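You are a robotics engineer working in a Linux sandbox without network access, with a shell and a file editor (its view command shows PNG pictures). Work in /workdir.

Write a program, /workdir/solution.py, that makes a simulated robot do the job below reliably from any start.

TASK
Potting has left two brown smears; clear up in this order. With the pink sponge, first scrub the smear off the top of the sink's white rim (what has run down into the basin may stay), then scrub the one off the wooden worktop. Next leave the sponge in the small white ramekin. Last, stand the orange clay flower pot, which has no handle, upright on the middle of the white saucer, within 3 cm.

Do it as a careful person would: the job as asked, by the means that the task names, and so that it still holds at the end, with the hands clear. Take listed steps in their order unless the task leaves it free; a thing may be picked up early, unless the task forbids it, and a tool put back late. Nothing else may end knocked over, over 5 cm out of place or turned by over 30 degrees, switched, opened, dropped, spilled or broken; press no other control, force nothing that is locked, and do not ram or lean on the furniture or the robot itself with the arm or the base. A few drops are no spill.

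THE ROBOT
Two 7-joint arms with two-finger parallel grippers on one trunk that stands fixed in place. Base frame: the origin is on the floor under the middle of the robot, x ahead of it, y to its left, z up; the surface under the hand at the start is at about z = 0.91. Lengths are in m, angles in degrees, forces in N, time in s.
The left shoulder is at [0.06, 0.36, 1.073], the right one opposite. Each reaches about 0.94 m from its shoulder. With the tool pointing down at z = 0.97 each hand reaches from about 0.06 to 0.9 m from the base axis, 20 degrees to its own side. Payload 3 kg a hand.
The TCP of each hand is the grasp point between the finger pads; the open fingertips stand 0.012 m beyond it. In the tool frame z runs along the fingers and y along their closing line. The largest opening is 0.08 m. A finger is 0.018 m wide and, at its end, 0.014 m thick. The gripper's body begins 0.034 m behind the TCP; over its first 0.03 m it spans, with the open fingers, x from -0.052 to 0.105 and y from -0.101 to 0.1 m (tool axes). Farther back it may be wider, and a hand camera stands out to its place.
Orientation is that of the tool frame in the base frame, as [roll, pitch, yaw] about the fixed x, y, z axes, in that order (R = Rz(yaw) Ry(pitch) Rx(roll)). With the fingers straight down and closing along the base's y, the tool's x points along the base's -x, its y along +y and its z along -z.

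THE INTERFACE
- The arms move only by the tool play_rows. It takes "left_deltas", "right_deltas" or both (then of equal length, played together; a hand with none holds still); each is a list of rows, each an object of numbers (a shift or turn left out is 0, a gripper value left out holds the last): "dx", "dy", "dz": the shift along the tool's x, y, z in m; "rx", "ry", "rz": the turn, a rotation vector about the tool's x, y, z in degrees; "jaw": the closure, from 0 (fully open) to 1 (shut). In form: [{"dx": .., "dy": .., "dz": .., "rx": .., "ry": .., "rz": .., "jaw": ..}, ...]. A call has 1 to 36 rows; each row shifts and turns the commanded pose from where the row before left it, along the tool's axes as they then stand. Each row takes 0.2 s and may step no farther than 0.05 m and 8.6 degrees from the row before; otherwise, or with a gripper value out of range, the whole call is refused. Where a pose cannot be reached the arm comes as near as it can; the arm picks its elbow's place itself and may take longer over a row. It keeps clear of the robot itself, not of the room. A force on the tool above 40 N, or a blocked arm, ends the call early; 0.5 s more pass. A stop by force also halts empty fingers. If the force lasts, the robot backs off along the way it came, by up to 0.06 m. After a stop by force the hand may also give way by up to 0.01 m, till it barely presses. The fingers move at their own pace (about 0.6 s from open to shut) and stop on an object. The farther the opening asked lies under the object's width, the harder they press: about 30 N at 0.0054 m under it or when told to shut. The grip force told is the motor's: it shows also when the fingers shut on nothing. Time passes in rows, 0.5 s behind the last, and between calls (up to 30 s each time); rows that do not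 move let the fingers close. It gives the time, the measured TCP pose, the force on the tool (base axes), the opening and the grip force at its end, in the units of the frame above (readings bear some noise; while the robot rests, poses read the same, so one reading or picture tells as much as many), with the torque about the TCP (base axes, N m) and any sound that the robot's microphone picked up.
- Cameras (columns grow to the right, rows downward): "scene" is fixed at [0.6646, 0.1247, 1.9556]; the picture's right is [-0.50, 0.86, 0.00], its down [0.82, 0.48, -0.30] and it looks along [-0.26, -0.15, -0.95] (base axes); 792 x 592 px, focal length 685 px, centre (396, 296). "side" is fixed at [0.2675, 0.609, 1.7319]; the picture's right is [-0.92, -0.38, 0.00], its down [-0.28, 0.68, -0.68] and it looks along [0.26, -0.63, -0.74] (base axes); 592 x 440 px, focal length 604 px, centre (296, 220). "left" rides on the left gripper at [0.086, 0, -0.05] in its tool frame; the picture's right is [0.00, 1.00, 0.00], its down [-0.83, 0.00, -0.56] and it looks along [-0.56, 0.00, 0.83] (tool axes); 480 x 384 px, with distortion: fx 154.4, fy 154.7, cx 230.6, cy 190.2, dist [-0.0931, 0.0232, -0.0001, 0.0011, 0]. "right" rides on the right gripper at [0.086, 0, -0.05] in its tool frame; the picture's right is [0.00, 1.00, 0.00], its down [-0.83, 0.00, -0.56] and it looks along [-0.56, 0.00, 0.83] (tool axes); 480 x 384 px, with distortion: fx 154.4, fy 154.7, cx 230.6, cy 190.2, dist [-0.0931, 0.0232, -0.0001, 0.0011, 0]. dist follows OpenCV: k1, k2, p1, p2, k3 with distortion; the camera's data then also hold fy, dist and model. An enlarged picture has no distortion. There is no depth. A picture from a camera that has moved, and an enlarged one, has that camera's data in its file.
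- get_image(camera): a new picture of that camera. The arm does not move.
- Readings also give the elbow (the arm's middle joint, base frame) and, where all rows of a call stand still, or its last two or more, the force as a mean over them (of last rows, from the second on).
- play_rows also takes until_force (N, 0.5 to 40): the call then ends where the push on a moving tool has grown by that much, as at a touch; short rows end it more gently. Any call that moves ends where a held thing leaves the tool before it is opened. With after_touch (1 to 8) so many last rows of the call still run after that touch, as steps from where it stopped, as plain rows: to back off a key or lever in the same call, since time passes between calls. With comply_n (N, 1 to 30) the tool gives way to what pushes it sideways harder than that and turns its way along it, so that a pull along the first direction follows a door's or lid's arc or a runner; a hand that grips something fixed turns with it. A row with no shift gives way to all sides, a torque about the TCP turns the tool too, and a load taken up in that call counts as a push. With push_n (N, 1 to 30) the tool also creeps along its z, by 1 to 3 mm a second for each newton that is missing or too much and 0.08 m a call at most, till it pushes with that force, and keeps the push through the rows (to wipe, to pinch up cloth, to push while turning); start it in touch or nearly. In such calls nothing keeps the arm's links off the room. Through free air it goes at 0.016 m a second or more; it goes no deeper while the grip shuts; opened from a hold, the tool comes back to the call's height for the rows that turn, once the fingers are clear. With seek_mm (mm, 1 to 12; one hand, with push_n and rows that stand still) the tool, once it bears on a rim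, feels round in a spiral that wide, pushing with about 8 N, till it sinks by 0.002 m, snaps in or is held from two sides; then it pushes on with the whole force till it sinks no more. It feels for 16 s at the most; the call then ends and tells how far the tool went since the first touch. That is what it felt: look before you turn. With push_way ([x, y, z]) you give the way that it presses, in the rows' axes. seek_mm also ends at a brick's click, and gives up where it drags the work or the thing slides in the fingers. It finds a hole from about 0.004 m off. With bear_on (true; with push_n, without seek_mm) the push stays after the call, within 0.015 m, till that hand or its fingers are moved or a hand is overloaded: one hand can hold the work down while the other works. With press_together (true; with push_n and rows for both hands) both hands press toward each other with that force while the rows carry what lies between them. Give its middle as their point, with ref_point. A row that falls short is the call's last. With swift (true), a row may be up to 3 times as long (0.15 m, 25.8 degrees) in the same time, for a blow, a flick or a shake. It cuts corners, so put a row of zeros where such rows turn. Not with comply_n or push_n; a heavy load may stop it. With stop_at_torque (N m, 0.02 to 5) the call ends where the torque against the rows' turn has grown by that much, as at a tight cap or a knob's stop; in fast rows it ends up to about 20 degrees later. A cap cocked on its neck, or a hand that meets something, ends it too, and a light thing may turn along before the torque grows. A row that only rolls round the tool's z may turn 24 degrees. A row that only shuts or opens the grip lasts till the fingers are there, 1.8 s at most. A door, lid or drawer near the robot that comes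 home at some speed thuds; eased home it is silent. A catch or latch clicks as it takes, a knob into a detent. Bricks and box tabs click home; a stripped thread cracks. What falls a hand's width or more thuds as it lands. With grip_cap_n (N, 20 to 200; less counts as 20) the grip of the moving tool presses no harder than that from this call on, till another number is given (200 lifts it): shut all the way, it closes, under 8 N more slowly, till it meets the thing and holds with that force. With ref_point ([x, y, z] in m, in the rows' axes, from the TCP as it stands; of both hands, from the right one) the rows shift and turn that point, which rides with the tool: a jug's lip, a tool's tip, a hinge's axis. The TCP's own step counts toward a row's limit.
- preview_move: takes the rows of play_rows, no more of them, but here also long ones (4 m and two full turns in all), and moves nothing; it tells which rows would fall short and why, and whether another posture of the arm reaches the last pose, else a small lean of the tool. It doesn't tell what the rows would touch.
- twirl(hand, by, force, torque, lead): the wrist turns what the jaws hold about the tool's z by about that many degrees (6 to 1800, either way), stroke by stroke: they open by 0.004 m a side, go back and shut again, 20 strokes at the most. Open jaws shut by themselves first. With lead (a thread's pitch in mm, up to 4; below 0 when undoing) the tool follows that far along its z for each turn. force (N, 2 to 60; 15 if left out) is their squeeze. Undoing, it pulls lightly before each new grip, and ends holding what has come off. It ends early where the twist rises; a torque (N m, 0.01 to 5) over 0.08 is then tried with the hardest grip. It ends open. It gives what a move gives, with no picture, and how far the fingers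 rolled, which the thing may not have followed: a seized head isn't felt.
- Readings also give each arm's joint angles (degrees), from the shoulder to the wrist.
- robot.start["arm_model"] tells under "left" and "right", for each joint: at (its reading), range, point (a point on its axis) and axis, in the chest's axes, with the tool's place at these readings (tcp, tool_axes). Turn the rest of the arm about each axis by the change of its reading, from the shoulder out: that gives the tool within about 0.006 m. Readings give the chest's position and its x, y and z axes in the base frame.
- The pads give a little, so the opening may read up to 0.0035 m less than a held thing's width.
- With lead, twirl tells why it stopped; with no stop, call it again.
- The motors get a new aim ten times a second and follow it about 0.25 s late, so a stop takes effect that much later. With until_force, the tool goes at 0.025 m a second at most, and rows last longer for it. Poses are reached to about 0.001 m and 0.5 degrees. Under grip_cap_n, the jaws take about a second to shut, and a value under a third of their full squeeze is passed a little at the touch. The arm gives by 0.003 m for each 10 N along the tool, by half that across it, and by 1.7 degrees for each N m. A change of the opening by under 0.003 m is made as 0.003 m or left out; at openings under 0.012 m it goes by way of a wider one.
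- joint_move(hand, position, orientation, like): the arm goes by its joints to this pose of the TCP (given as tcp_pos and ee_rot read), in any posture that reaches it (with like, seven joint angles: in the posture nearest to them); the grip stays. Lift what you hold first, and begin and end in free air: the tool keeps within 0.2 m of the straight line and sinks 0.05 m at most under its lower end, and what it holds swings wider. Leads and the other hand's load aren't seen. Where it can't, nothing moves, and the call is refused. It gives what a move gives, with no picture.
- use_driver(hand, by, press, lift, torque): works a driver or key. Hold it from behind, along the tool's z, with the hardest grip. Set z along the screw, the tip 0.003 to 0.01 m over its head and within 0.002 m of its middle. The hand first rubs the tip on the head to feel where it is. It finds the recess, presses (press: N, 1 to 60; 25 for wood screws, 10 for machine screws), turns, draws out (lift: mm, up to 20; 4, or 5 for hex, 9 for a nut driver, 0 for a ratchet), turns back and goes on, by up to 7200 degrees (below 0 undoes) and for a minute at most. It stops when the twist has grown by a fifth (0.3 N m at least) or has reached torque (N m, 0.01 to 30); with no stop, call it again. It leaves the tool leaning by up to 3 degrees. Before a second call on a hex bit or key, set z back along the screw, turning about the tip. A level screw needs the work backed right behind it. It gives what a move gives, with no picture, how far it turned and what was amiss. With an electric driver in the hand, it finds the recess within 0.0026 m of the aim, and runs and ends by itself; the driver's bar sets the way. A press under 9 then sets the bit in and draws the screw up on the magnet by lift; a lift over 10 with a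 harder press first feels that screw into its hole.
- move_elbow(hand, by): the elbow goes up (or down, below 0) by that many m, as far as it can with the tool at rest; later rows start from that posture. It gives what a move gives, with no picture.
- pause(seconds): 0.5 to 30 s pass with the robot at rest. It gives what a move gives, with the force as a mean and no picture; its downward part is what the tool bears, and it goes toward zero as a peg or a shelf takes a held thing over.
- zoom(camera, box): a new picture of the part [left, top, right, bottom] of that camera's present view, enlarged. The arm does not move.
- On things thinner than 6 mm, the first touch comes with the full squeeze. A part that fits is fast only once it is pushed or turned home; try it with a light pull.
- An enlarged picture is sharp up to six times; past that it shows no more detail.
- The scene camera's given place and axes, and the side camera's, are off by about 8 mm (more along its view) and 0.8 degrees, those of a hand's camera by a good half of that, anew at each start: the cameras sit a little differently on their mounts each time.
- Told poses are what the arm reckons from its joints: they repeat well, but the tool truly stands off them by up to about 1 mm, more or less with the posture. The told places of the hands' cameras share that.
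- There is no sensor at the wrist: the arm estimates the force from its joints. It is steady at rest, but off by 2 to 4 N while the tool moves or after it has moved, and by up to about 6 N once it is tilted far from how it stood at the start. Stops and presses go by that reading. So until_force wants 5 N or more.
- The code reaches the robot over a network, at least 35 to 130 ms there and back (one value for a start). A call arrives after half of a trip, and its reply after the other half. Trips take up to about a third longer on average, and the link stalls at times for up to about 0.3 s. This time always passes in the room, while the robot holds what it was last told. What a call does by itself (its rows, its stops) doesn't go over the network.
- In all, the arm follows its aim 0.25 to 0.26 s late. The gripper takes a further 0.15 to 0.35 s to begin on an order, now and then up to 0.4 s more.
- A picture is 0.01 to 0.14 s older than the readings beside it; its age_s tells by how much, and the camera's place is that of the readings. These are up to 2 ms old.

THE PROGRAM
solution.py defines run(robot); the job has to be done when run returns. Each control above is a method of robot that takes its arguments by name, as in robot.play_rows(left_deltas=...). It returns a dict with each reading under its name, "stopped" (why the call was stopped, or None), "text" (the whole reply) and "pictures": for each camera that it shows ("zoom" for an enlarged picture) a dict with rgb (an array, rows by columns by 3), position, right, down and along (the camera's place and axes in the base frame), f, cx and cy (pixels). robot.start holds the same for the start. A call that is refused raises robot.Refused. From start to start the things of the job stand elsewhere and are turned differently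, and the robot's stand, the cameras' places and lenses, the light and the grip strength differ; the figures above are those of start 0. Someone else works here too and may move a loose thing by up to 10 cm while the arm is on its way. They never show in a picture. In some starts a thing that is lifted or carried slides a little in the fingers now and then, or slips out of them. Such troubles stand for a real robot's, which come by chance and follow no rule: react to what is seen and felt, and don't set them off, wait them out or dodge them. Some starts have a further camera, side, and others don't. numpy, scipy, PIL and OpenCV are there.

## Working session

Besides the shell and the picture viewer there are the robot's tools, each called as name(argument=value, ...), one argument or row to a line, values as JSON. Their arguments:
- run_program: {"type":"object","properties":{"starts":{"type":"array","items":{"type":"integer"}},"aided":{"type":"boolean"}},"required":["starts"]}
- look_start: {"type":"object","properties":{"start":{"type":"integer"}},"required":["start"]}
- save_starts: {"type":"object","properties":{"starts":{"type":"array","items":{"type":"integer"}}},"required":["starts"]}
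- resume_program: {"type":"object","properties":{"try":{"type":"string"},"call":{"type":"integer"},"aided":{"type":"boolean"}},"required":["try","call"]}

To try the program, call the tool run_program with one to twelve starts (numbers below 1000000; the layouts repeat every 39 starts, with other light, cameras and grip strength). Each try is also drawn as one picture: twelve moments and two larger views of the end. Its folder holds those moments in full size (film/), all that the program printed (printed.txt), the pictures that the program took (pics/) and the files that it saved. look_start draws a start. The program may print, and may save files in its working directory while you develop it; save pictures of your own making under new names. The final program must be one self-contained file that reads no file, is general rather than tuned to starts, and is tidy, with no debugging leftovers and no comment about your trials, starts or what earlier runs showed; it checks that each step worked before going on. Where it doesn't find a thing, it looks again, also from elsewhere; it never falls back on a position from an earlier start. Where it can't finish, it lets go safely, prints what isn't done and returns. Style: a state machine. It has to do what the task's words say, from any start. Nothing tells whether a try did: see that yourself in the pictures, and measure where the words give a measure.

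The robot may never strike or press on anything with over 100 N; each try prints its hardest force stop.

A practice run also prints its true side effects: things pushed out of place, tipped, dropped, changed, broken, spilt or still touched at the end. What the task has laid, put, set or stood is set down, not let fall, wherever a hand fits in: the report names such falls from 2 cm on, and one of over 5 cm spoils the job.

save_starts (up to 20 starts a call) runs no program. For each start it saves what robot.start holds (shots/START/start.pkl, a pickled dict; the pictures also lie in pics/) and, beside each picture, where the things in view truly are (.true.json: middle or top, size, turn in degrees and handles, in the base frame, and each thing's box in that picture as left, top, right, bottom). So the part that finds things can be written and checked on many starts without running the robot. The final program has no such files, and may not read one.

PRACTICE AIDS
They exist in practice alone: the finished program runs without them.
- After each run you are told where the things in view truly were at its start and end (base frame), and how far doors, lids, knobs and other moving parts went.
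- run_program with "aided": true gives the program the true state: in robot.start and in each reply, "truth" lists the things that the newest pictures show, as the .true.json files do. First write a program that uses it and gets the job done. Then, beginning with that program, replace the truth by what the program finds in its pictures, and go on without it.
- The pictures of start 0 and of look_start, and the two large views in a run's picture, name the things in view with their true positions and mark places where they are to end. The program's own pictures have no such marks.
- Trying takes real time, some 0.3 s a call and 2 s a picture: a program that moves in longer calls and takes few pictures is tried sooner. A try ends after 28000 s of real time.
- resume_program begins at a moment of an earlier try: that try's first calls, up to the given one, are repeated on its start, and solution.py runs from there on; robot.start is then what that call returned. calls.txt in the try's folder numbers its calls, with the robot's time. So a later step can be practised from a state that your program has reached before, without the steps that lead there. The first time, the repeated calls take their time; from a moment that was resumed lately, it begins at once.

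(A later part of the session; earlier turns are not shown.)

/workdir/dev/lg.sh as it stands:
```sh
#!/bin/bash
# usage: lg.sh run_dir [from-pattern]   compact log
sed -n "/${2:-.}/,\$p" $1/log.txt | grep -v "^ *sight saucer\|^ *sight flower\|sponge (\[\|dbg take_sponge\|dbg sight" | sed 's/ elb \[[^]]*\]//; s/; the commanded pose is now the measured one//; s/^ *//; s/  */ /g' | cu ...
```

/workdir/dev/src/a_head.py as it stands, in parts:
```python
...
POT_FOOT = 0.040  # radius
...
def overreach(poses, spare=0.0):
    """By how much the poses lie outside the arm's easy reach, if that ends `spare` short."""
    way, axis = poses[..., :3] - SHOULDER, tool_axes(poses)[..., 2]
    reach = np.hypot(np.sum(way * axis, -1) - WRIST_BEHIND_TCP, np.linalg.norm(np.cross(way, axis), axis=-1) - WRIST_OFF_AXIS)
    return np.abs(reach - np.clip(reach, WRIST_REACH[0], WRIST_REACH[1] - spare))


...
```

run_program(
  starts=[5,34,14,8,30,26,13,24],
  aided=true,
)

```text
start 5: the program ran to its end; ended at 161 s after 95 calls; force stops 1, the hardest at 49 N; side effects: none; picture: runs/015_start5/film.png
truly, at the start (base frame, m): pink sponge middle [0.38, -0.02, 0.923]; ramekin middle [0.507, -0.011, 0.933], turned -51.0 degrees; flower pot middle [0.396, -0.203, 0.95], turned -82.0 degrees; saucer middle [0.672, -0.099, 0.92], turned 89.0 degrees; kettle lid middle [0.605, -0.337, 1.125], turned to -0.0 degrees (shut 0.0, open 82.0); kettle middle [0.595, -0.363, 1.024], turned -110.0 degrees; tap spout middle [0.712, 0.345, 1.175], turned to 0.0 degrees (shut -50.0, open 50.0); kettle switch middle [0.496, -0.352, 0.948], turned to 0.0 degrees (shut 0.0, open 14.0); sink plug middle [0.78, 0.12, 0.947], turned -90.0 degrees; kettle base middle [0.606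, -0.333, 0.921], turned -110.0 degrees; cold tap middle [0.78, 0.274, 0.97], turned to 0.0 degrees (shut 0.0, open 90.0); kettle plug middle [0.821, -0.45, 1.114], turned -90.0 degrees; fox planter middle [0.893, 0.087, 1.068], turned -90.0 degrees; kettle socket switch middle [0.829, -0.476, 1.149], turned to 9.0 degrees (shut -9.0, open 9.0); red mug middle [0.356, -0.397, 0.956], turned -70.0 degrees; vinegar cruet middle [0.913, 0.22, 1.085], turned -90.0 degrees
truly, at the end (base frame, m): pink sponge middle [0.3, -0.25, 0.924]; ramekin middle [0.507, -0.011, 0.933], turned -51.0 degrees; flower pot middle [0.397, -0.201, 0.95], turned -83.0 degrees; saucer middle [0.672, -0.099, 0.92], turned 89.0 degrees; kettle lid middle [0.605, -0.337, 1.125], turned to -0.0 degrees (shut 0.0, open 82.0); long spoon middle [0.36, -0.28, 0.913], turned -82.0 degrees; kettle switch middle [0.496, -0.352, 0.948], turned to 0.0 degrees (shut 0.0, open 14.0); red mug middle [0.356, -0.397, 0.956], turned -70.0 degrees; kettle middle [0.595, -0.363, 1.024], turned -110.0 degrees; kettle base middle [0.606, -0.333, 0.921], turned -110.0 degrees; tap spout middle [0.712, 0.345, 1.175], turned to 0.0 degrees (shut -50.0, open 50.0)
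truly, parts that move: kettle lid turns from 0 (shut) to 82 (open) degrees: -0 at the start, -0 to -0 on the way, -0 at the end; tap spout turns from -50 (shut) to 50 (open) degrees: 0 at the start, 0 to 0 on the way, 0 at the end; kettle switch turns from 0 (shut) to 14 (open) degrees: 0 at the start, 0 to 0 on the way, 0 at the end; cold tap turns from 0 (shut) to 90 (open) degrees: 0 at the start, 0 to 0 on the way, 0 at the end; kettle socket switch turns from -9 (shut) to 9 (open) degrees: 9 at the start, 9 to 9 on the way, 9 at the end; salad spinner lid turns from 0 (shut) to 100 (open) degrees: -0 at the start, -0 to -0 on the way, -0 at the end; salad spinner basket turns from 0 (shut) to 360 (open) degrees: -0 at the start, -0 to -0 on the way, -0 at the end
done ['RIM'] visits {'TAKE_SPONGE': 9, 'SCRUB_WORKTOP': 2, 'RECOVER': 7, 'LAY_SPONGE_DOWN': 2} cpu 8

start 34: the program ran to its end; ended at 166 s after 93 calls; force stops 0; side effects: none; picture: runs/015_start34/film.png
truly, at the start (base frame, m): pink sponge middle [0.48, -0.02, 0.923]; ramekin middle [0.654, 0.004, 0.933], turned -126.0 degrees; flower pot middle [0.56, -0.159, 0.95], turned -91.0 degrees; saucer middle [0.836, -0.046, 0.92], turned 152.0 degrees; kettle lid middle [0.705, -0.337, 1.125], turned to -0.0 degrees (shut 0.0, open 82.0); tap spout middle [0.812, 0.345, 1.175], turned to 0.0 degrees (shut -50.0, open 50.0); kettle switch middle [0.596, -0.352, 0.948], turned to 0.0 degrees (shut 0.0, open 14.0); kettle middle [0.695, -0.363, 1.024], turned -110.0 degrees; red mug middle [0.456, -0.398, 0.956], turned -70.0 degrees; long spoon middle [0.46, -0.28, 0.913], turned -82.0 degrees; kettle base middle [0.706, -0.333, 0.921], turned -110.0 degrees; cold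 tap middle [0.88, 0.274, 0.97], turned to 0.0 degrees (shut 0.0, open 90.0); salad spinner lid middle [0.488, -0.64, 1.051], turned to -0.0 degrees (shut 0.0, open 100.0); sink plug middle [0.88, 0.12, 0.947], turned -90.0 degrees; hand soap pump middle [0.841, 0.545, 1.083], slid to -0.0 (shut 0.0, open 0.016); hot tap middle [0.88, 0.416, 0.97], turned to 0.0 degrees (shut 0.0, open 90.0)
truly, at the end (base frame, m): pink sponge middle [0.654, 0.005, 0.934]; ramekin middle [0.654, 0.005, 0.933], turned -126.0 degrees; flower pot middle [0.838, -0.047, 0.959], turned -83.0 degrees; saucer middle [0.837, -0.047, 0.92], turned 152.0 degrees; long spoon middle [0.46, -0.28, 0.913], turned -82.0 degrees; red mug middle [0.456, -0.398, 0.956], turned -70.0 degrees; kettle lid middle [0.705, -0.337, 1.125], turned to -0.0 degrees (shut 0.0, open 82.0); kettle switch middle [0.596, -0.352, 0.948], turned to 0.0 degrees (shut 0.0, open 14.0); kettle middle [0.695, -0.363, 1.024], turned -110.0 degrees; kettle base middle [0.706, -0.333, 0.921], turned -110.0 degrees
truly, parts that move: kettle lid turns from 0 (shut) to 82 (open) degrees: -0 at the start, -0 to -0 on the way, -0 at the end; tap spout turns from -50 (shut) to 50 (open) degrees: 0 at the start, 0 to 0 on the way, 0 at the end; kettle switch turns from 0 (shut) to 14 (open) degrees: 0 at the start, 0 to 0 on the way, 0 at the end; cold tap turns from 0 (shut) to 90 (open) degrees: 0 at the start, 0 to 0 on the way, 0 at the end; salad spinner lid turns from 0 (shut) to 100 (open) degrees: -0 at the start, -0 to -0 on the way, -0 at the end; hand soap pump slides from 0 (shut) to 16 (open) mm: -0 at the start, -0 to -0 on the way, -0 at the end; hot tap turns from 0 (shut) to 90 (open) degrees: 0 at the start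, 0 to 0 on the way, 0 at the end
done ['POT', 'RIM', 'SPONGE', 'WORKTOP'] visits {} cpu 6

start 14: the program ran to its end; ended at 322 s after 224 calls; force stops 0; side effects: none; picture: runs/015_start14/film.png
truly, at the start (base frame, m): pink sponge middle [0.38, 0.03, 0.923]; ramekin middle [0.589, 0.014, 0.933], turned -77.0 degrees; flower pot middle [0.472, 0.008, 0.95], turned 6.0 degrees; saucer middle [0.747, -0.043, 0.92], turned -95.0 degrees; kettle lid middle [0.605, -0.287, 1.125], turned to -0.0 degrees (shut 0.0, open 82.0); tap spout middle [0.712, 0.395, 1.175], turned to 0.0 degrees (shut -50.0, open 50.0); kettle plug middle [0.821, -0.4, 1.114], turned -90.0 degrees; kettle middle [0.595, -0.313, 1.024], turned -110.0 degrees; cold tap middle [0.78, 0.324, 0.97], turned to 0.0 degrees (shut 0.0, open 90.0); kettle base middle [0.606, -0.283, 0.921], turned -110.0 degrees; kettle switch middle [0.496, -0.302, 0.948], turned to 0.0 degrees (shut 0.0, open 14.0); vinegar cruet middle [0.913, 0.27, 1.085], turned -90.0 degrees; kettle cord middle [0.787, -0.381, 0.963]; fox planter middle [0.893, 0.137, 1.068], turned -90.0 degrees; sink plug middle [0.78, 0.17, 0.947], turned -90.0 degrees; young spider plant middle [0.946, 0.38, 1.102], turned -90.0 degrees
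truly, at the end (base frame, m): pink sponge middle [0.589, 0.014, 0.934]; ramekin middle [0.589, 0.014, 0.933], turned -77.0 degrees; flower pot middle [0.746, -0.042, 0.959], turned -2.0 degrees; saucer middle [0.746, -0.044, 0.92], turned -95.0 degrees; kettle lid middle [0.605, -0.287, 1.125], turned to -0.0 degrees (shut 0.0, open 82.0); kettle switch middle [0.496, -0.302, 0.948], turned to 0.0 degrees (shut 0.0, open 14.0); red mug middle [0.356, -0.347, 0.956], turned -70.0 degrees; long spoon middle [0.36, -0.23, 0.913], turned -82.0 degrees; kettle middle [0.595, -0.313, 1.024], turned -110.0 degrees; kettle base middle [0.606, -0.283, 0.921], turned -110.0 degrees; tap spout middle [0.712, 0.395, 1.175], turned to 0.0 degrees (shut -50.0, open 50.0); salad spinner lid middle [0.389, -0.59, 1.051], turned to -0.0 degrees (shut 0.0, open 100.0)
truly, parts that move: kettle lid turns from 0 (shut) to 82 (open) degrees: -0 at the start, -0 to -0 on the way, -0 at the end; tap spout turns from -50 (shut) to 50 (open) degrees: 0 at the start, 0 to 0 on the way, 0 at the end; cold tap turns from 0 (shut) to 90 (open) degrees: 0 at the start, 0 to 0 on the way, 0 at the end; kettle switch turns from 0 (shut) to 14 (open) degrees: 0 at the start, 0 to 0 on the way, 0 at the end; salad spinner lid turns from 0 (shut) to 100 (open) degrees: -0 at the start, -0 to -0 on the way, -0 at the end; salad spinner basket turns from 0 (shut) to 360 (open) degrees: -0 at the start, -0 to -0 on the way, -0 at the end; kettle socket switch turns from -9 (shut) to 9 (open) degrees: 9 at the start, 9 to 9 on the way, 9 at the end; hot tap turns from 0 (shut) to 90 (open) degrees: 0 at the start, 0 to 0 on the way, 0 at the end
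done ['POT', 'RIM', 'SPONGE', 'WORKTOP'] visits {'SURVEY': 4, 'RECOVER': 3, 'TAKE_SPONGE': 6, 'LAY_SPONGE_DOWN': 5} cpu 15

start 8: the program ran to its end; ended at 170 s after 93 calls; force stops 0; side effects: none; picture: runs/015_start8/film.png
truly, at the start (base frame, m): pink sponge middle [0.38, 0.03, 0.923]; ramekin middle [0.402, -0.068, 0.933], turned 76.0 degrees; flower pot middle [0.543, -0.087, 0.95], turned 2.0 degrees; saucer middle [0.704, -0.008, 0.92], turned -162.0 degrees; kettle lid middle [0.605, -0.287, 1.125], turned to -0.0 degrees (shut 0.0, open 82.0); tap spout middle [0.712, 0.395, 1.175], turned to 0.0 degrees (shut -50.0, open 50.0); kettle middle [0.595, -0.313, 1.024], turned -110.0 degrees; kettle switch middle [0.496, -0.302, 0.948], turned to 0.0 degrees (shut 0.0, open 14.0); kettle plug middle [0.821, -0.4, 1.114], turned -90.0 degrees; kettle base middle [0.606, -0.283, 0.921], turned -110.0 degrees; kettle socket switch middle [0.829, -0.426, 1.149], turned to 9.0 degrees (shut -9.0, open 9.0); cold tap middle [0.78, 0.324, 0.97], turned to 0.0 degrees (shut 0.0, open 90.0); kettle cord middle [0.787, -0.381, 0.963]; sink plug middle [0.78, 0.17, 0.947], turned -90.0 degrees; red mug middle [0.356, -0.348, 0.956], turned -70.0 degrees; long spoon middle [0.36, -0.23, 0.913], turned -82.0 degrees
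truly, at the end (base frame, m): pink sponge middle [0.403, -0.067, 0.933]; ramekin middle [0.403, -0.067, 0.933], turned 74.0 degrees; flower pot middle [0.703, -0.008, 0.959], turned -1.0 degrees; saucer middle [0.704, -0.008, 0.92], turned -162.0 degrees; kettle lid middle [0.605, -0.287, 1.125], turned to -0.0 degrees (shut 0.0, open 82.0); kettle switch middle [0.496, -0.302, 0.948], turned to 0.0 degrees (shut 0.0, open 14.0); red mug middle [0.356, -0.348, 0.956], turned -70.0 degrees; long spoon middle [0.36, -0.23, 0.913], turned -82.0 degrees; kettle middle [0.595, -0.313, 1.024], turned -110.0 degrees; kettle base middle [0.606, -0.283, 0.921], turned -110.0 degrees; tap spout middle [0.712, 0.395, 1.175], turned to 0.0 degrees (shut -50.0, open 50.0); salad spinner lid middle [0.388, -0.59, 1.051], turned to -0.0 degrees (shut 0.0, open 100.0)
truly, parts that move: kettle lid turns from 0 (shut) to 82 (open) degrees: -0 at the start, -0 to -0 on the way, -0 at the end; tap spout turns from -50 (shut) to 50 (open) degrees: 0 at the start, 0 to 0 on the way, 0 at the end; kettle switch turns from 0 (shut) to 14 (open) degrees: 0 at the start, 0 to 0 on the way, 0 at the end; kettle socket switch turns from -9 (shut) to 9 (open) degrees: 9 at the start, 9 to 9 on the way, 9 at the end; cold tap turns from 0 (shut) to 90 (open) degrees: 0 at the start, 0 to 0 on the way, 0 at the end; salad spinner lid turns from 0 (shut) to 100 (open) degrees: -0 at the start, -0 to -0 on the way, -0 at the end; salad spinner basket turns from 0 (shut) to 360 (open) degrees: -0 at the start, -0 to -0 on the way, -0 at the end
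done ['POT', 'RIM', 'SPONGE', 'WORKTOP'] visits {} cpu 6

start 30: the program ran to its end; ended at 252 s after 180 calls; force stops 6, the hardest at 64 N; side effects: none; picture: runs/015_start30/film.png
truly, at the start (base frame, m): pink sponge middle [0.38, -0.12, 0.923]; ramekin middle [0.46, -0.118, 0.933], turned -91.0 degrees; flower pot middle [0.403, -0.237, 0.95], turned 83.0 degrees; saucer middle [0.679, -0.23, 0.92], turned -92.0 degrees; kettle lid middle [0.605, -0.437, 1.125], turned to -0.0 degrees (shut 0.0, open 82.0); kettle switch middle [0.496, -0.452, 0.948], turned to 0.0 degrees (shut 0.0, open 14.0); kettle middle [0.595, -0.463, 1.024], turned -110.0 degrees; red mug middle [0.356, -0.498, 0.956], turned -70.0 degrees; long spoon middle [0.36, -0.38, 0.913], turned -82.0 degrees; kettle base middle [0.606, -0.433, 0.921], turned -110.0 degrees; tap spout middle [0.712, 0.245, 1.175], turned to 0.0 degrees (shut -50.0, open 50.0); salad spinner lid middle [0.388, -0.74, 1.051], turned to -0.0 degrees (shut 0.0, open 100.0); salad spinner basket middle [0.39, -0.74, 0.968], turned to -0.0 degrees (shut 0.0, open 360.0); kettle plug middle [0.821, -0.55, 1.114], turned -90.0 degrees; kettle socket switch middle [0.829, -0.576, 1.149], turned to 9.0 degrees (shut -9.0, open 9.0); sink plug middle [0.78, 0.02, 0.947], turned -90.0 degrees
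truly, at the end (base frame, m): pink sponge middle [0.294, -0.13, 0.923]; ramekin middle [0.46, -0.118, 0.933], turned -91.0 degrees; flower pot middle [0.332, -0.246, 0.95], turned 93.0 degrees; saucer middle [0.679, -0.23, 0.92], turned -92.0 degrees; kettle lid middle [0.605, -0.437, 1.125], turned to -0.0 degrees (shut 0.0, open 82.0); long spoon middle [0.36, -0.38, 0.913], turned -82.0 degrees; kettle switch middle [0.496, -0.452, 0.948], turned to 0.0 degrees (shut 0.0, open 14.0); kettle middle [0.595, -0.463, 1.024], turned -110.0 degrees; red mug middle [0.356, -0.498, 0.956], turned -70.0 degrees; kettle base middle [0.606, -0.433, 0.921], turned -110.0 degrees
truly, parts that move: kettle lid turns from 0 (shut) to 82 (open) degrees: -0 at the start, -0 to -0 on the way, -0 at the end; kettle switch turns from 0 (shut) to 14 (open) degrees: 0 at the start, 0 to 0 on the way, 0 at the end; tap spout turns from -50 (shut) to 50 (open) degrees: 0 at the start, 0 to 0 on the way, 0 at the end; salad spinner lid turns from 0 (shut) to 100 (open) degrees: -0 at the start, -0 to -0 on the way, -0 at the end; salad spinner basket turns from 0 (shut) to 360 (open) degrees: -0 at the start, -0 to -0 on the way, -0 at the end; kettle socket switch turns from -9 (shut) to 9 (open) degrees: 9 at the start, 9 to 9 on the way, 9 at the end; cold tap turns from 0 (shut) to 90 (open) degrees: 0 at the start, 0 to 0 on the way, 0 at the end; hot tap turns from 0 (shut) to 90 (open) degrees: 0 at the start, 0 to 0 on the way, 0 at the end
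done ['RIM'] visits {'TAKE_SPONGE': 9, 'RECOVER': 7, 'LAY_SPONGE_DOWN': 7, 'SCRUB_WORKTOP': 6} cpu 9

start 26: the program ran to its end; ended at 194 s after 112 calls; force stops 0; side effects: none; picture: runs/015_start26/film.png
truly, at the start (base frame, m): pink sponge middle [0.38, 0.03, 0.923]; ramekin middle [0.469, 0.01, 0.933], turned -95.0 degrees; flower pot middle [0.4, -0.12, 0.95], turned -1.0 degrees; saucer middle [0.709, -0.071, 0.92], turned 178.0 degrees; kettle lid middle [0.605, -0.287, 1.125], turned to -0.0 degrees (shut 0.0, open 82.0); tap spout middle [0.712, 0.395, 1.175], turned to 0.0 degrees (shut -50.0, open 50.0); kettle middle [0.595, -0.313, 1.024], turned -110.0 degrees; kettle switch middle [0.496, -0.302, 0.948], turned to 0.0 degrees (shut 0.0, open 14.0); cold tap middle [0.78, 0.324, 0.97], turned to 0.0 degrees (shut 0.0, open 90.0); vinegar cruet middle [0.913, 0.27, 1.085], turned -90.0 degrees; red mug middle [0.356, -0.348, 0.956], turned -70.0 degrees; kettle base middle [0.606, -0.283, 0.921], turned -110.0 degrees; fox planter middle [0.893, 0.137, 1.068], turned -90.0 degrees; sink plug middle [0.78, 0.17, 0.947], turned -90.0 degrees; long spoon middle [0.36, -0.23, 0.913], turned -82.0 degrees; kettle plug middle [0.821, -0.4, 1.114], turned -90.0 degrees
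truly, at the end (base frame, m): pink sponge middle [0.47, 0.011, 0.933]; ramekin middle [0.47, 0.012, 0.933], turned -97.0 degrees; flower pot middle [0.71, -0.071, 0.959], turned -3.0 degrees; saucer middle [0.709, -0.071, 0.92], turned 178.0 degrees; kettle lid middle [0.605, -0.287, 1.125], turned to -0.0 degrees (shut 0.0, open 82.0); kettle switch middle [0.496, -0.302, 0.948], turned to 0.0 degrees (shut 0.0, open 14.0); red mug middle [0.356, -0.348, 0.956], turned -70.0 degrees; long spoon middle [0.36, -0.23, 0.913], turned -82.0 degrees; kettle middle [0.595, -0.313, 1.024], turned -110.0 degrees; kettle base middle [0.606, -0.283, 0.921], turned -110.0 degrees; tap spout middle [0.712, 0.395, 1.175], turned to 0.0 degrees (shut -50.0, open 50.0); salad spinner lid middle [0.388, -0.59, 1.051], turned to -0.0 degrees (shut 0.0, open 100.0)
truly, parts that move: kettle lid turns from 0 (shut) to 82 (open) degrees: -0 at the start, -0 to -0 on the way, -0 at the end; tap spout turns from -50 (shut) to 50 (open) degrees: 0 at the start, 0 to 0 on the way, 0 at the end; kettle switch turns from 0 (shut) to 14 (open) degrees: 0 at the start, 0 to 0 on the way, 0 at the end; cold tap turns from 0 (shut) to 90 (open) degrees: 0 at the start, 0 to 0 on the way, 0 at the end; kettle socket switch turns from -9 (shut) to 9 (open) degrees: 9 at the start, 9 to 9 on the way, 9 at the end; salad spinner lid turns from 0 (shut) to 100 (open) degrees: -0 at the start, -0 to -0 on the way, -0 at the end; salad spinner basket turns from 0 (shut) to 360 (open) degrees: -0 at the start, -0 to -0 on the way, -0 at the end; dishwasher power button slides from 0 (shut) to 2 (open) mm: -0 at the start, -0 to -0 on the way, -0 at the end
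done ['POT', 'RIM', 'SPONGE', 'WORKTOP'] visits {'TAKE_SPONGE': 2} cpu 6

start 13: the program ran to its end; ended at 182 s after 114 calls; force stops 0; side effects: none; picture: runs/015_start13/film.png
truly, at the start (base frame, m): pink sponge middle [0.43, -0.07, 0.923]; ramekin middle [0.515, -0.054, 0.933], turned 24.0 degrees; flower pot middle [0.546, -0.197, 0.95], turned -169.0 degrees; saucer middle [0.818, -0.091, 0.92], turned 68.0 degrees; kettle lid middle [0.655, -0.387, 1.125], turned to -0.0 degrees (shut 0.0, open 82.0); kettle middle [0.645, -0.413, 1.024], turned -110.0 degrees; kettle switch middle [0.546, -0.402, 0.948], turned to 0.0 degrees (shut 0.0, open 14.0); red mug middle [0.406, -0.447, 0.956], turned -70.0 degrees; tap spout middle [0.762, 0.295, 1.175], turned to 0.0 degrees (shut -50.0, open 50.0); long spoon middle [0.41, -0.33, 0.913], turned -82.0 degrees; salad spinner lid middle [0.439, -0.69, 1.051], turned to -0.0 degrees (shut 0.0, open 100.0); kettle base middle [0.656, -0.383, 0.921], turned -110.0 degrees; kettle plug middle [0.871, -0.5, 1.114], turned -90.0 degrees; sink plug middle [0.83, 0.07, 0.947], turned -90.0 degrees; kettle socket switch middle [0.879, -0.526, 1.149], turned to 9.0 degrees (shut -9.0, open 9.0); salad spinner basket middle [0.44, -0.69, 0.968], turned to -0.0 degrees (shut 0.0, open 360.0)
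truly, at the end (base frame, m): pink sponge middle [0.514, -0.052, 0.934]; ramekin middle [0.514, -0.051, 0.933], turned 24.0 degrees; flower pot middle [0.819, -0.091, 0.959], turned -171.0 degrees; saucer middle [0.818, -0.091, 0.92], turned 68.0 degrees; kettle lid middle [0.655, -0.387, 1.125], turned to -0.0 degrees (shut 0.0, open 82.0); long spoon middle [0.41, -0.33, 0.913], turned -82.0 degrees; red mug middle [0.406, -0.447, 0.956], turned -70.0 degrees; kettle switch middle [0.546, -0.402, 0.948], turned to 0.0 degrees (shut 0.0, open 14.0); kettle middle [0.645, -0.413, 1.024], turned -110.0 degrees; kettle base middle [0.656, -0.383, 0.921], turned -110.0 degrees
truly, parts that move: kettle lid turns from 0 (shut) to 82 (open) degrees: -0 at the start, -0 to -0 on the way, -0 at the end; kettle switch turns from 0 (shut) to 14 (open) degrees: 0 at the start, 0 to 0 on the way, 0 at the end; tap spout turns from -50 (shut) to 50 (open) degrees: 0 at the start, 0 to 0 on the way, 0 at the end; salad spinner lid turns from 0 (shut) to 100 (open) degrees: -0 at the start, -0 to -0 on the way, -0 at the end; kettle socket switch turns from -9 (shut) to 9 (open) degrees: 9 at the start, 9 to 9 on the way, 9 at the end; salad spinner basket turns from 0 (shut) to 360 (open) degrees: -0 at the start, -0 to -0 on the way, -0 at the end; cold tap turns from 0 (shut) to 90 (open) degrees: 0 at the start, 0 to 0 on the way, 0 at the end; hot tap turns from 0 (shut) to 90 (open) degrees: 0 at the start, 0 to 0 on the way, 0 at the end
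done ['POT', 'RIM', 'SPONGE', 'WORKTOP'] visits {'TAKE_SPONGE': 2} cpu 6

start 24: the program ran to its end; ended at 182 s after 114 calls; force stops 0; side effects: none; picture: runs/015_start24/film.png
truly, at the start (base frame, m): pink sponge middle [0.38, -0.02, 0.923]; ramekin middle [0.467, -0.015, 0.933], turned -158.0 degrees; flower pot middle [0.48, -0.17, 0.95], turned -90.0 degrees; saucer middle [0.625, -0.088, 0.92], turned -164.0 degrees; kettle lid middle [0.605, -0.337, 1.125], turned to -0.0 degrees (shut 0.0, open 82.0); kettle middle [0.595, -0.363, 1.024], turned -110.0 degrees; kettle switch middle [0.496, -0.352, 0.948], turned to 0.0 degrees (shut 0.0, open 14.0); kettle base middle [0.606, -0.333, 0.921], turned -110.0 degrees; red mug middle [0.356, -0.397, 0.956], turned -70.0 degrees; long spoon middle [0.36, -0.28, 0.913], turned -82.0 degrees; tap spout middle [0.712, 0.345, 1.175], turned to 0.0 degrees (shut -50.0, open 50.0); kettle plug middle [0.821, -0.45, 1.114], turned -90.0 degrees; kettle socket switch middle [0.829, -0.476, 1.149], turned to 9.0 degrees (shut -9.0, open 9.0); salad spinner lid middle [0.389, -0.64, 1.051], turned to -0.0 degrees (shut 0.0, open 100.0); kettle cord middle [0.787, -0.431, 0.963]; sugar canister lid middle [0.74, -0.61, 1.055], turned -90.0 degrees
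truly, at the end (base frame, m): pink sponge middle [0.467, -0.015, 0.934]; ramekin middle [0.467, -0.014, 0.933], turned -158.0 degrees; flower pot middle [0.625, -0.086, 0.959], turned -89.0 degrees; saucer middle [0.625, -0.087, 0.92], turned -163.0 degrees; kettle lid middle [0.605, -0.337, 1.125], turned to -0.0 degrees (shut 0.0, open 82.0); long spoon middle [0.36, -0.28, 0.913], turned -82.0 degrees; kettle switch middle [0.496, -0.352, 0.948], turned to 0.0 degrees (shut 0.0, open 14.0); red mug middle [0.356, -0.397, 0.956], turned -70.0 degrees; kettle middle [0.595, -0.363, 1.024], turned -110.0 degrees; kettle base middle [0.606, -0.333, 0.921], turned -110.0 degrees; tap spout middle [0.712, 0.345, 1.175], turned to 0.0 degrees (shut -50.0, open 50.0)
truly, parts that move: kettle lid turns from 0 (shut) to 82 (open) degrees: -0 at the start, -0 to -0 on the way, -0 at the end; kettle switch turns from 0 (shut) to 14 (open) degrees: 0 at the start, 0 to 0 on the way, 0 at the end; tap spout turns from -50 (shut) to 50 (open) degrees: 0 at the start, 0 to 0 on the way, 0 at the end; kettle socket switch turns from -9 (shut) to 9 (open) degrees: 9 at the start, 9 to 9 on the way, 9 at the end; salad spinner lid turns from 0 (shut) to 100 (open) degrees: -0 at the start, -0 to -0 on the way, -0 at the end; cold tap turns from 0 (shut) to 90 (open) degrees: 0 at the start, 0 to 0 on the way, 0 at the end
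done ['POT', 'RIM', 'SPONGE', 'WORKTOP'] visits {'TAKE_SPONGE': 2} cpu 6
```

```bash
cd /workdir
g(){ dev/lg.sh $1 "$2" | grep -v "sight ramekin\|dbg check_load" | sed 's/ F \[[^]]*\]//; s/np.float64//g; s/ (right hand)//; s/(the readings are from after the stop)//'; }; g runs/015_start5 SCRUB_WORKTOP | head -28; echo; g runs/015_start30 TAKE_SPONGE | head -36;
```

```text
61.9 SCRUB_WORKTOP
pic 13 [0.284, -0.12, 0.951, -44.7, 0.1] op 0.025 gf 4.4 sponge[0.284, -0.12, 0.934]
pic 14 [0.313, -0.143, 0.98, -30.4, -0.2] op 0.025 gf 5.1 sponge[0.313, -0.143, 0.963]
dbg worktop_rest arr(138, 144) med|.|=0.009 max=0.070
pic 15 [0.347, -0.097, 1.0, 29.9, -0.0] op 0.025 gf 4.9 sponge[0.348, -0.096, 0.983]
dbg worktop_rest arr(138, 144) med|.|=0.014 max=0.122
95.7 SCRUB_WORKTOP
pic 16 [0.342, -0.202, 1.033, 30.3, -0.1] op 0.025 gf 4.2 sponge[0.343, -0.202, 1.016]
STOP stopped in row 7: the force on the tool passed its limit at 49 N  [ 0.3442 -0.2034 1.0056 29.7768 0.7008] [-2.5 -2.3 7.1] 0.0257 6.4
101.3 setback: stopped in row 7: the force on the tool passed its limit at 49 N 
101.3 RECOVER
pic 17 [0.344, -0.203, 1.006, 29.777, 0.701] op 0.0257 gf 6.4 sponge[0.345, -0.203, 0.996]
101.3 LAY_SPONGE_DOWN
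pic 18 [0.295, -0.266, 1.024, 74.806, 0.9] op 0.025 gf 4.3 sponge[0.296, -0.265, 1.006]
112.8 TAKE_SPONGE
pic 19 [0.353, -0.233, 1.04, 29.9, -0.1] op 0.0617 gf 0.0 sponge[0.295, -0.265, 0.924]
115.5 setback: no room for the fingers round the sponge
115.5 RECOVER
116.7 TAKE_SPONGE
pic 20 [0.351, -0.232, 1.04, 30.1, -0.1] op 0.0617 gf 0.1 
117.9 setback: no room for the fingers round the sponge
117.9 RECOVER
119.1 TAKE_SPONGE
pic 21 [0.352, -0.232, 1.04, 30.1, -0.0] op 0.0617 gf 0.1 
pic 22 [0.29, -0.284, 0.966, -105.051, 29.701] op 0.0578 gf 0.1 
pic 23 [0.289, -0.284, 0.935, -105.05, 30.1] op 0.0578 gf 0.0 
STOP stopped in row 2: the held thing left the tool [ 0.2892 -0.2842 0.9494 -105.5 30. ] [-1.7 -2.3 -0.1] 0.0345 2.7
pic 24 [0.289, -0.284, 0.95, -105.55, 30.1] op 0.0345 gf 2.7 sponge[0.295, -0.264, 0.936]

19.4 TAKE_SPONGE
pic 7 [0.437, -0.152, 1.04, -30.1, -0.1] op 0.08 gf 0.0 er pot[0.35, -0.247, 0.95]
26.8 the flower pot has moved
26.8 setback: no room for the fingers round the sponge
26.8 RECOVER
28.1 TAKE_SPONGE
pic 8 [0.414, -0.176, 1.04, -60.399, 0.1] op 0.08 gf 0.1 er pot[0.33, -0.25, 0.95]
29.9 the flower pot has moved
pic 9 [0.395, -0.12, 0.966, 0.177, -14.8] op 0.08 gf 0.2 
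pic 10 [0.395, -0.119, 0.936, 0.153, -15.3] op 0.08 gf 0.1 
STOP stopped in row 4: the held thing left the tool [ 0.3958 -0.1195 0.936 0.1524 -15.2002] [0.9 1.5 2.9] 0.0419 3.8
pic 11 [0.396, -0.119, 0.95, 0.152, -15.2] op 0.049 gf 2.3 sponge[0.379, -0.12, 0.932]
44.3 LAY_SPONGE_DOWN
pic 12 [0.346, -0.123, 0.961, 30.023, -14.9] op 0.049 gf 2.0 sponge[0.332, -0.131, 0.943]
53.5 TAKE_SPONGE
pic 13 [0.403, -0.09, 1.04, 30.0, -0.1] op 0.0797 gf 0.1 sponge[0.333, -0.13, 0.923]
pic 14 [0.334, -0.129, 0.965, -59.3, -0.1] op 0.0576 gf 0.0 
pic 15 [0.333, -0.129, 0.936, -58.8, -0.1] op 0.0576 gf 0.0 
STOP stopped in row 4: the held thing left the tool [ 0.3335 -0.1295 0.937 -58.7998 -0.1 ] [-0.4 1.5 2.4] 0.0256 5.2
pic 16 [0.334, -0.13, 0.951, -58.7, 0.0] op 0.0253 gf 4.6 sponge[0.334, -0.131, 0.934]
70.1 SCRUB_RIM
pic 17 [0.331, -0.035, 0.974, -90.2, -0.1] op 0.0253 gf 4.5 sponge[0.331, -0.036, 0.957]
pic 18 [0.33, -0.1, 0.984, -89.9, 0.2] op 0.0253 gf 4.6 sponge[0.33, -0.101, 0.968]
dbg rim_smear arr(135, 23) med|.|=0.012 max=0.030
95.8 SCRUB_WORKTOP
pic 19 [0.288, -0.214, 1.033, -90.0, 0.0] op 0.0253 gf 4.1 sponge[0.288, -0.216, 1.016]
STOP stopped in row 7: the force on the tool passed its limit at 58 N  [ 0.2926 -0.212 1.003 -90.1126 -0.4004] [1.4 0.1 5.7] 0.0253 7.9
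101.7 setback: stopped in row 7: the force on the tool passed its limit at 58 N 
101.7 RECOVER
pic 20 [0.293, -0.212, 1.003, -90.113, -0.4] op 0.0253 gf 7.9 sponge[0.292, -0.214, 0.994]
101.7 LAY_SPONGE_DOWN
pic 21 [0.295, -0.129, 0.952, -90.201, -0.4] op 0.0253 gf 4.7 sponge[0.295, -0.13, 0.935]
110.6 TAKE_SPONGE
pic 22 [0.295, -0.196, 1.04, -90.0, -0.0] op 0.0621 gf 0.0 sponge[0.295, -0.129, 0.923]
pic 23 [0.296, -0.128, 0.966, -90.599, -0.2] op 0.0579 gf 0.0 
pic 24 [0.296, -0.129, 0.936, -90.601, -0.2] op 0.0579 gf 0.0 
```

```bash
cd /workdir && grep -v "^ *sight\|dbg" runs/015_start14/log.txt | sed 's/ F \[[^]]*\]//; s/np.float64//g; s/ elb \[[^]]*\]//; s/^ *//; s/  */ /g' | grep -v "^pic \([1-9]\|1[0-9]\|2[0-4]\) \|STOP" | cut -c1-130 | head -44
```

```text
0.0 CLEAR_THE_WAY
4.0 SURVEY
22.4 setback: the saucer was not found
22.4 RECOVER
22.4 SURVEY
37.5 setback: the saucer was not found
37.5 RECOVER
37.5 SURVEY
53.4 setback: the saucer was not found
53.4 RECOVER
53.4 SURVEY
sponge ([0.3792, 0.0304, 0.9225], 89.4, (0.025), 0.94)
69.3 TAKE_SPONGE
pic 25 [0.437, -0.002, 1.04, -30.3, -0.0] op 0.08 gf 0.2 
sponge ([0.3792, 0.031, 0.9225], 89.7, (0.025), 0.33)
sponge ([0.3792, 0.031, 0.9225], 89.7, (0.025), 0.33)
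pic 26 [0.379, 0.031, 0.966, -0.2, 14.7] op 0.08 gf 0.1 
pic 27 [0.379, 0.031, 0.936, -0.296, 15.101] op 0.08 gf 0.0 
pic 28 [0.379, 0.031, 0.95, -0.278, 15.1] op 0.0499 gf 1.8 sponge[0.38, 0.031, 0.931]
86.6 LAY_SPONGE_DOWN
pic 29 [0.352, 0.028, 0.953, 29.279, 15.3] op 0.0499 gf 2.0 sponge[0.353, 0.029, 0.934]
94.8 TAKE_SPONGE
pic 30 [0.41, -0.004, 1.04, -30.099, -0.1] op 0.08 gf 0.0 sponge[0.354, 0.029, 0.923]
sponge ([0.353, 0.0298, 0.9225], 119.0, (0.025), 0.33)
sponge ([0.353, 0.0298, 0.9225], 119.0, (0.025), 0.33)
pic 31 [0.353, 0.03, 0.966, 29.3, -0.0] op 0.08 gf 0.1 
pic 32 [0.354, 0.03, 0.936, 28.7, 0.0] op 0.08 gf 0.1 
pic 33 [0.354, 0.03, 0.95, 28.7, -0.1] op 0.0486 gf 2.4 sponge[0.352, 0.03, 0.93]
109.3 LAY_SPONGE_DOWN
pic 34 [0.352, 0.028, 0.952, 28.7, -0.1] op 0.0486 gf 2.0 sponge[0.351, 0.027, 0.932]
115.5 TAKE_SPONGE
pic 35 [0.409, -0.005, 1.04, -29.9, 0.2] op 0.08 gf 0.1 sponge[0.352, 0.027, 0.923]
sponge ([0.3512, 0.0286, 0.9225], 119.4, (0.025), 0.3)
sponge ([0.3512, 0.0286, 0.9225], 119.4, (0.025), 0.3)
pic 36 [0.352, 0.028, 0.966, 29.201, -0.2] op 0.08 gf 0.0 
pic 37 [0.351, 0.029, 0.936, 29.3, -0.1] op 0.08 gf 0.0 
pic 38 [0.351, 0.029, 0.951, 29.3, -0.1] op 0.049 gf 2.5 sponge[0.351, 0.029, 0.931]
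130.9 LAY_SPONGE_DOWN
pic 39 [0.352, 0.028, 0.953, 29.3, -0.1] op 0.049 gf 1.6 
137.1 TAKE_SPONGE
pic 40 [0.41, -0.004, 1.04, -30.0, -0.1] op 0.0798 gf 0.1 sponge[0.352, 0.028, 0.923]
sponge ([0.3511, 0.0296, 0.9225], 119.8, (0.025), 0.31)
sponge ([0.3511, 0.0296, 0.9225], 119.8, (0.025), 0.31)
pic 41 [0.351, 0.03, 0.966, 29.8, -0.1] op 0.0798 gf 0.0 
```

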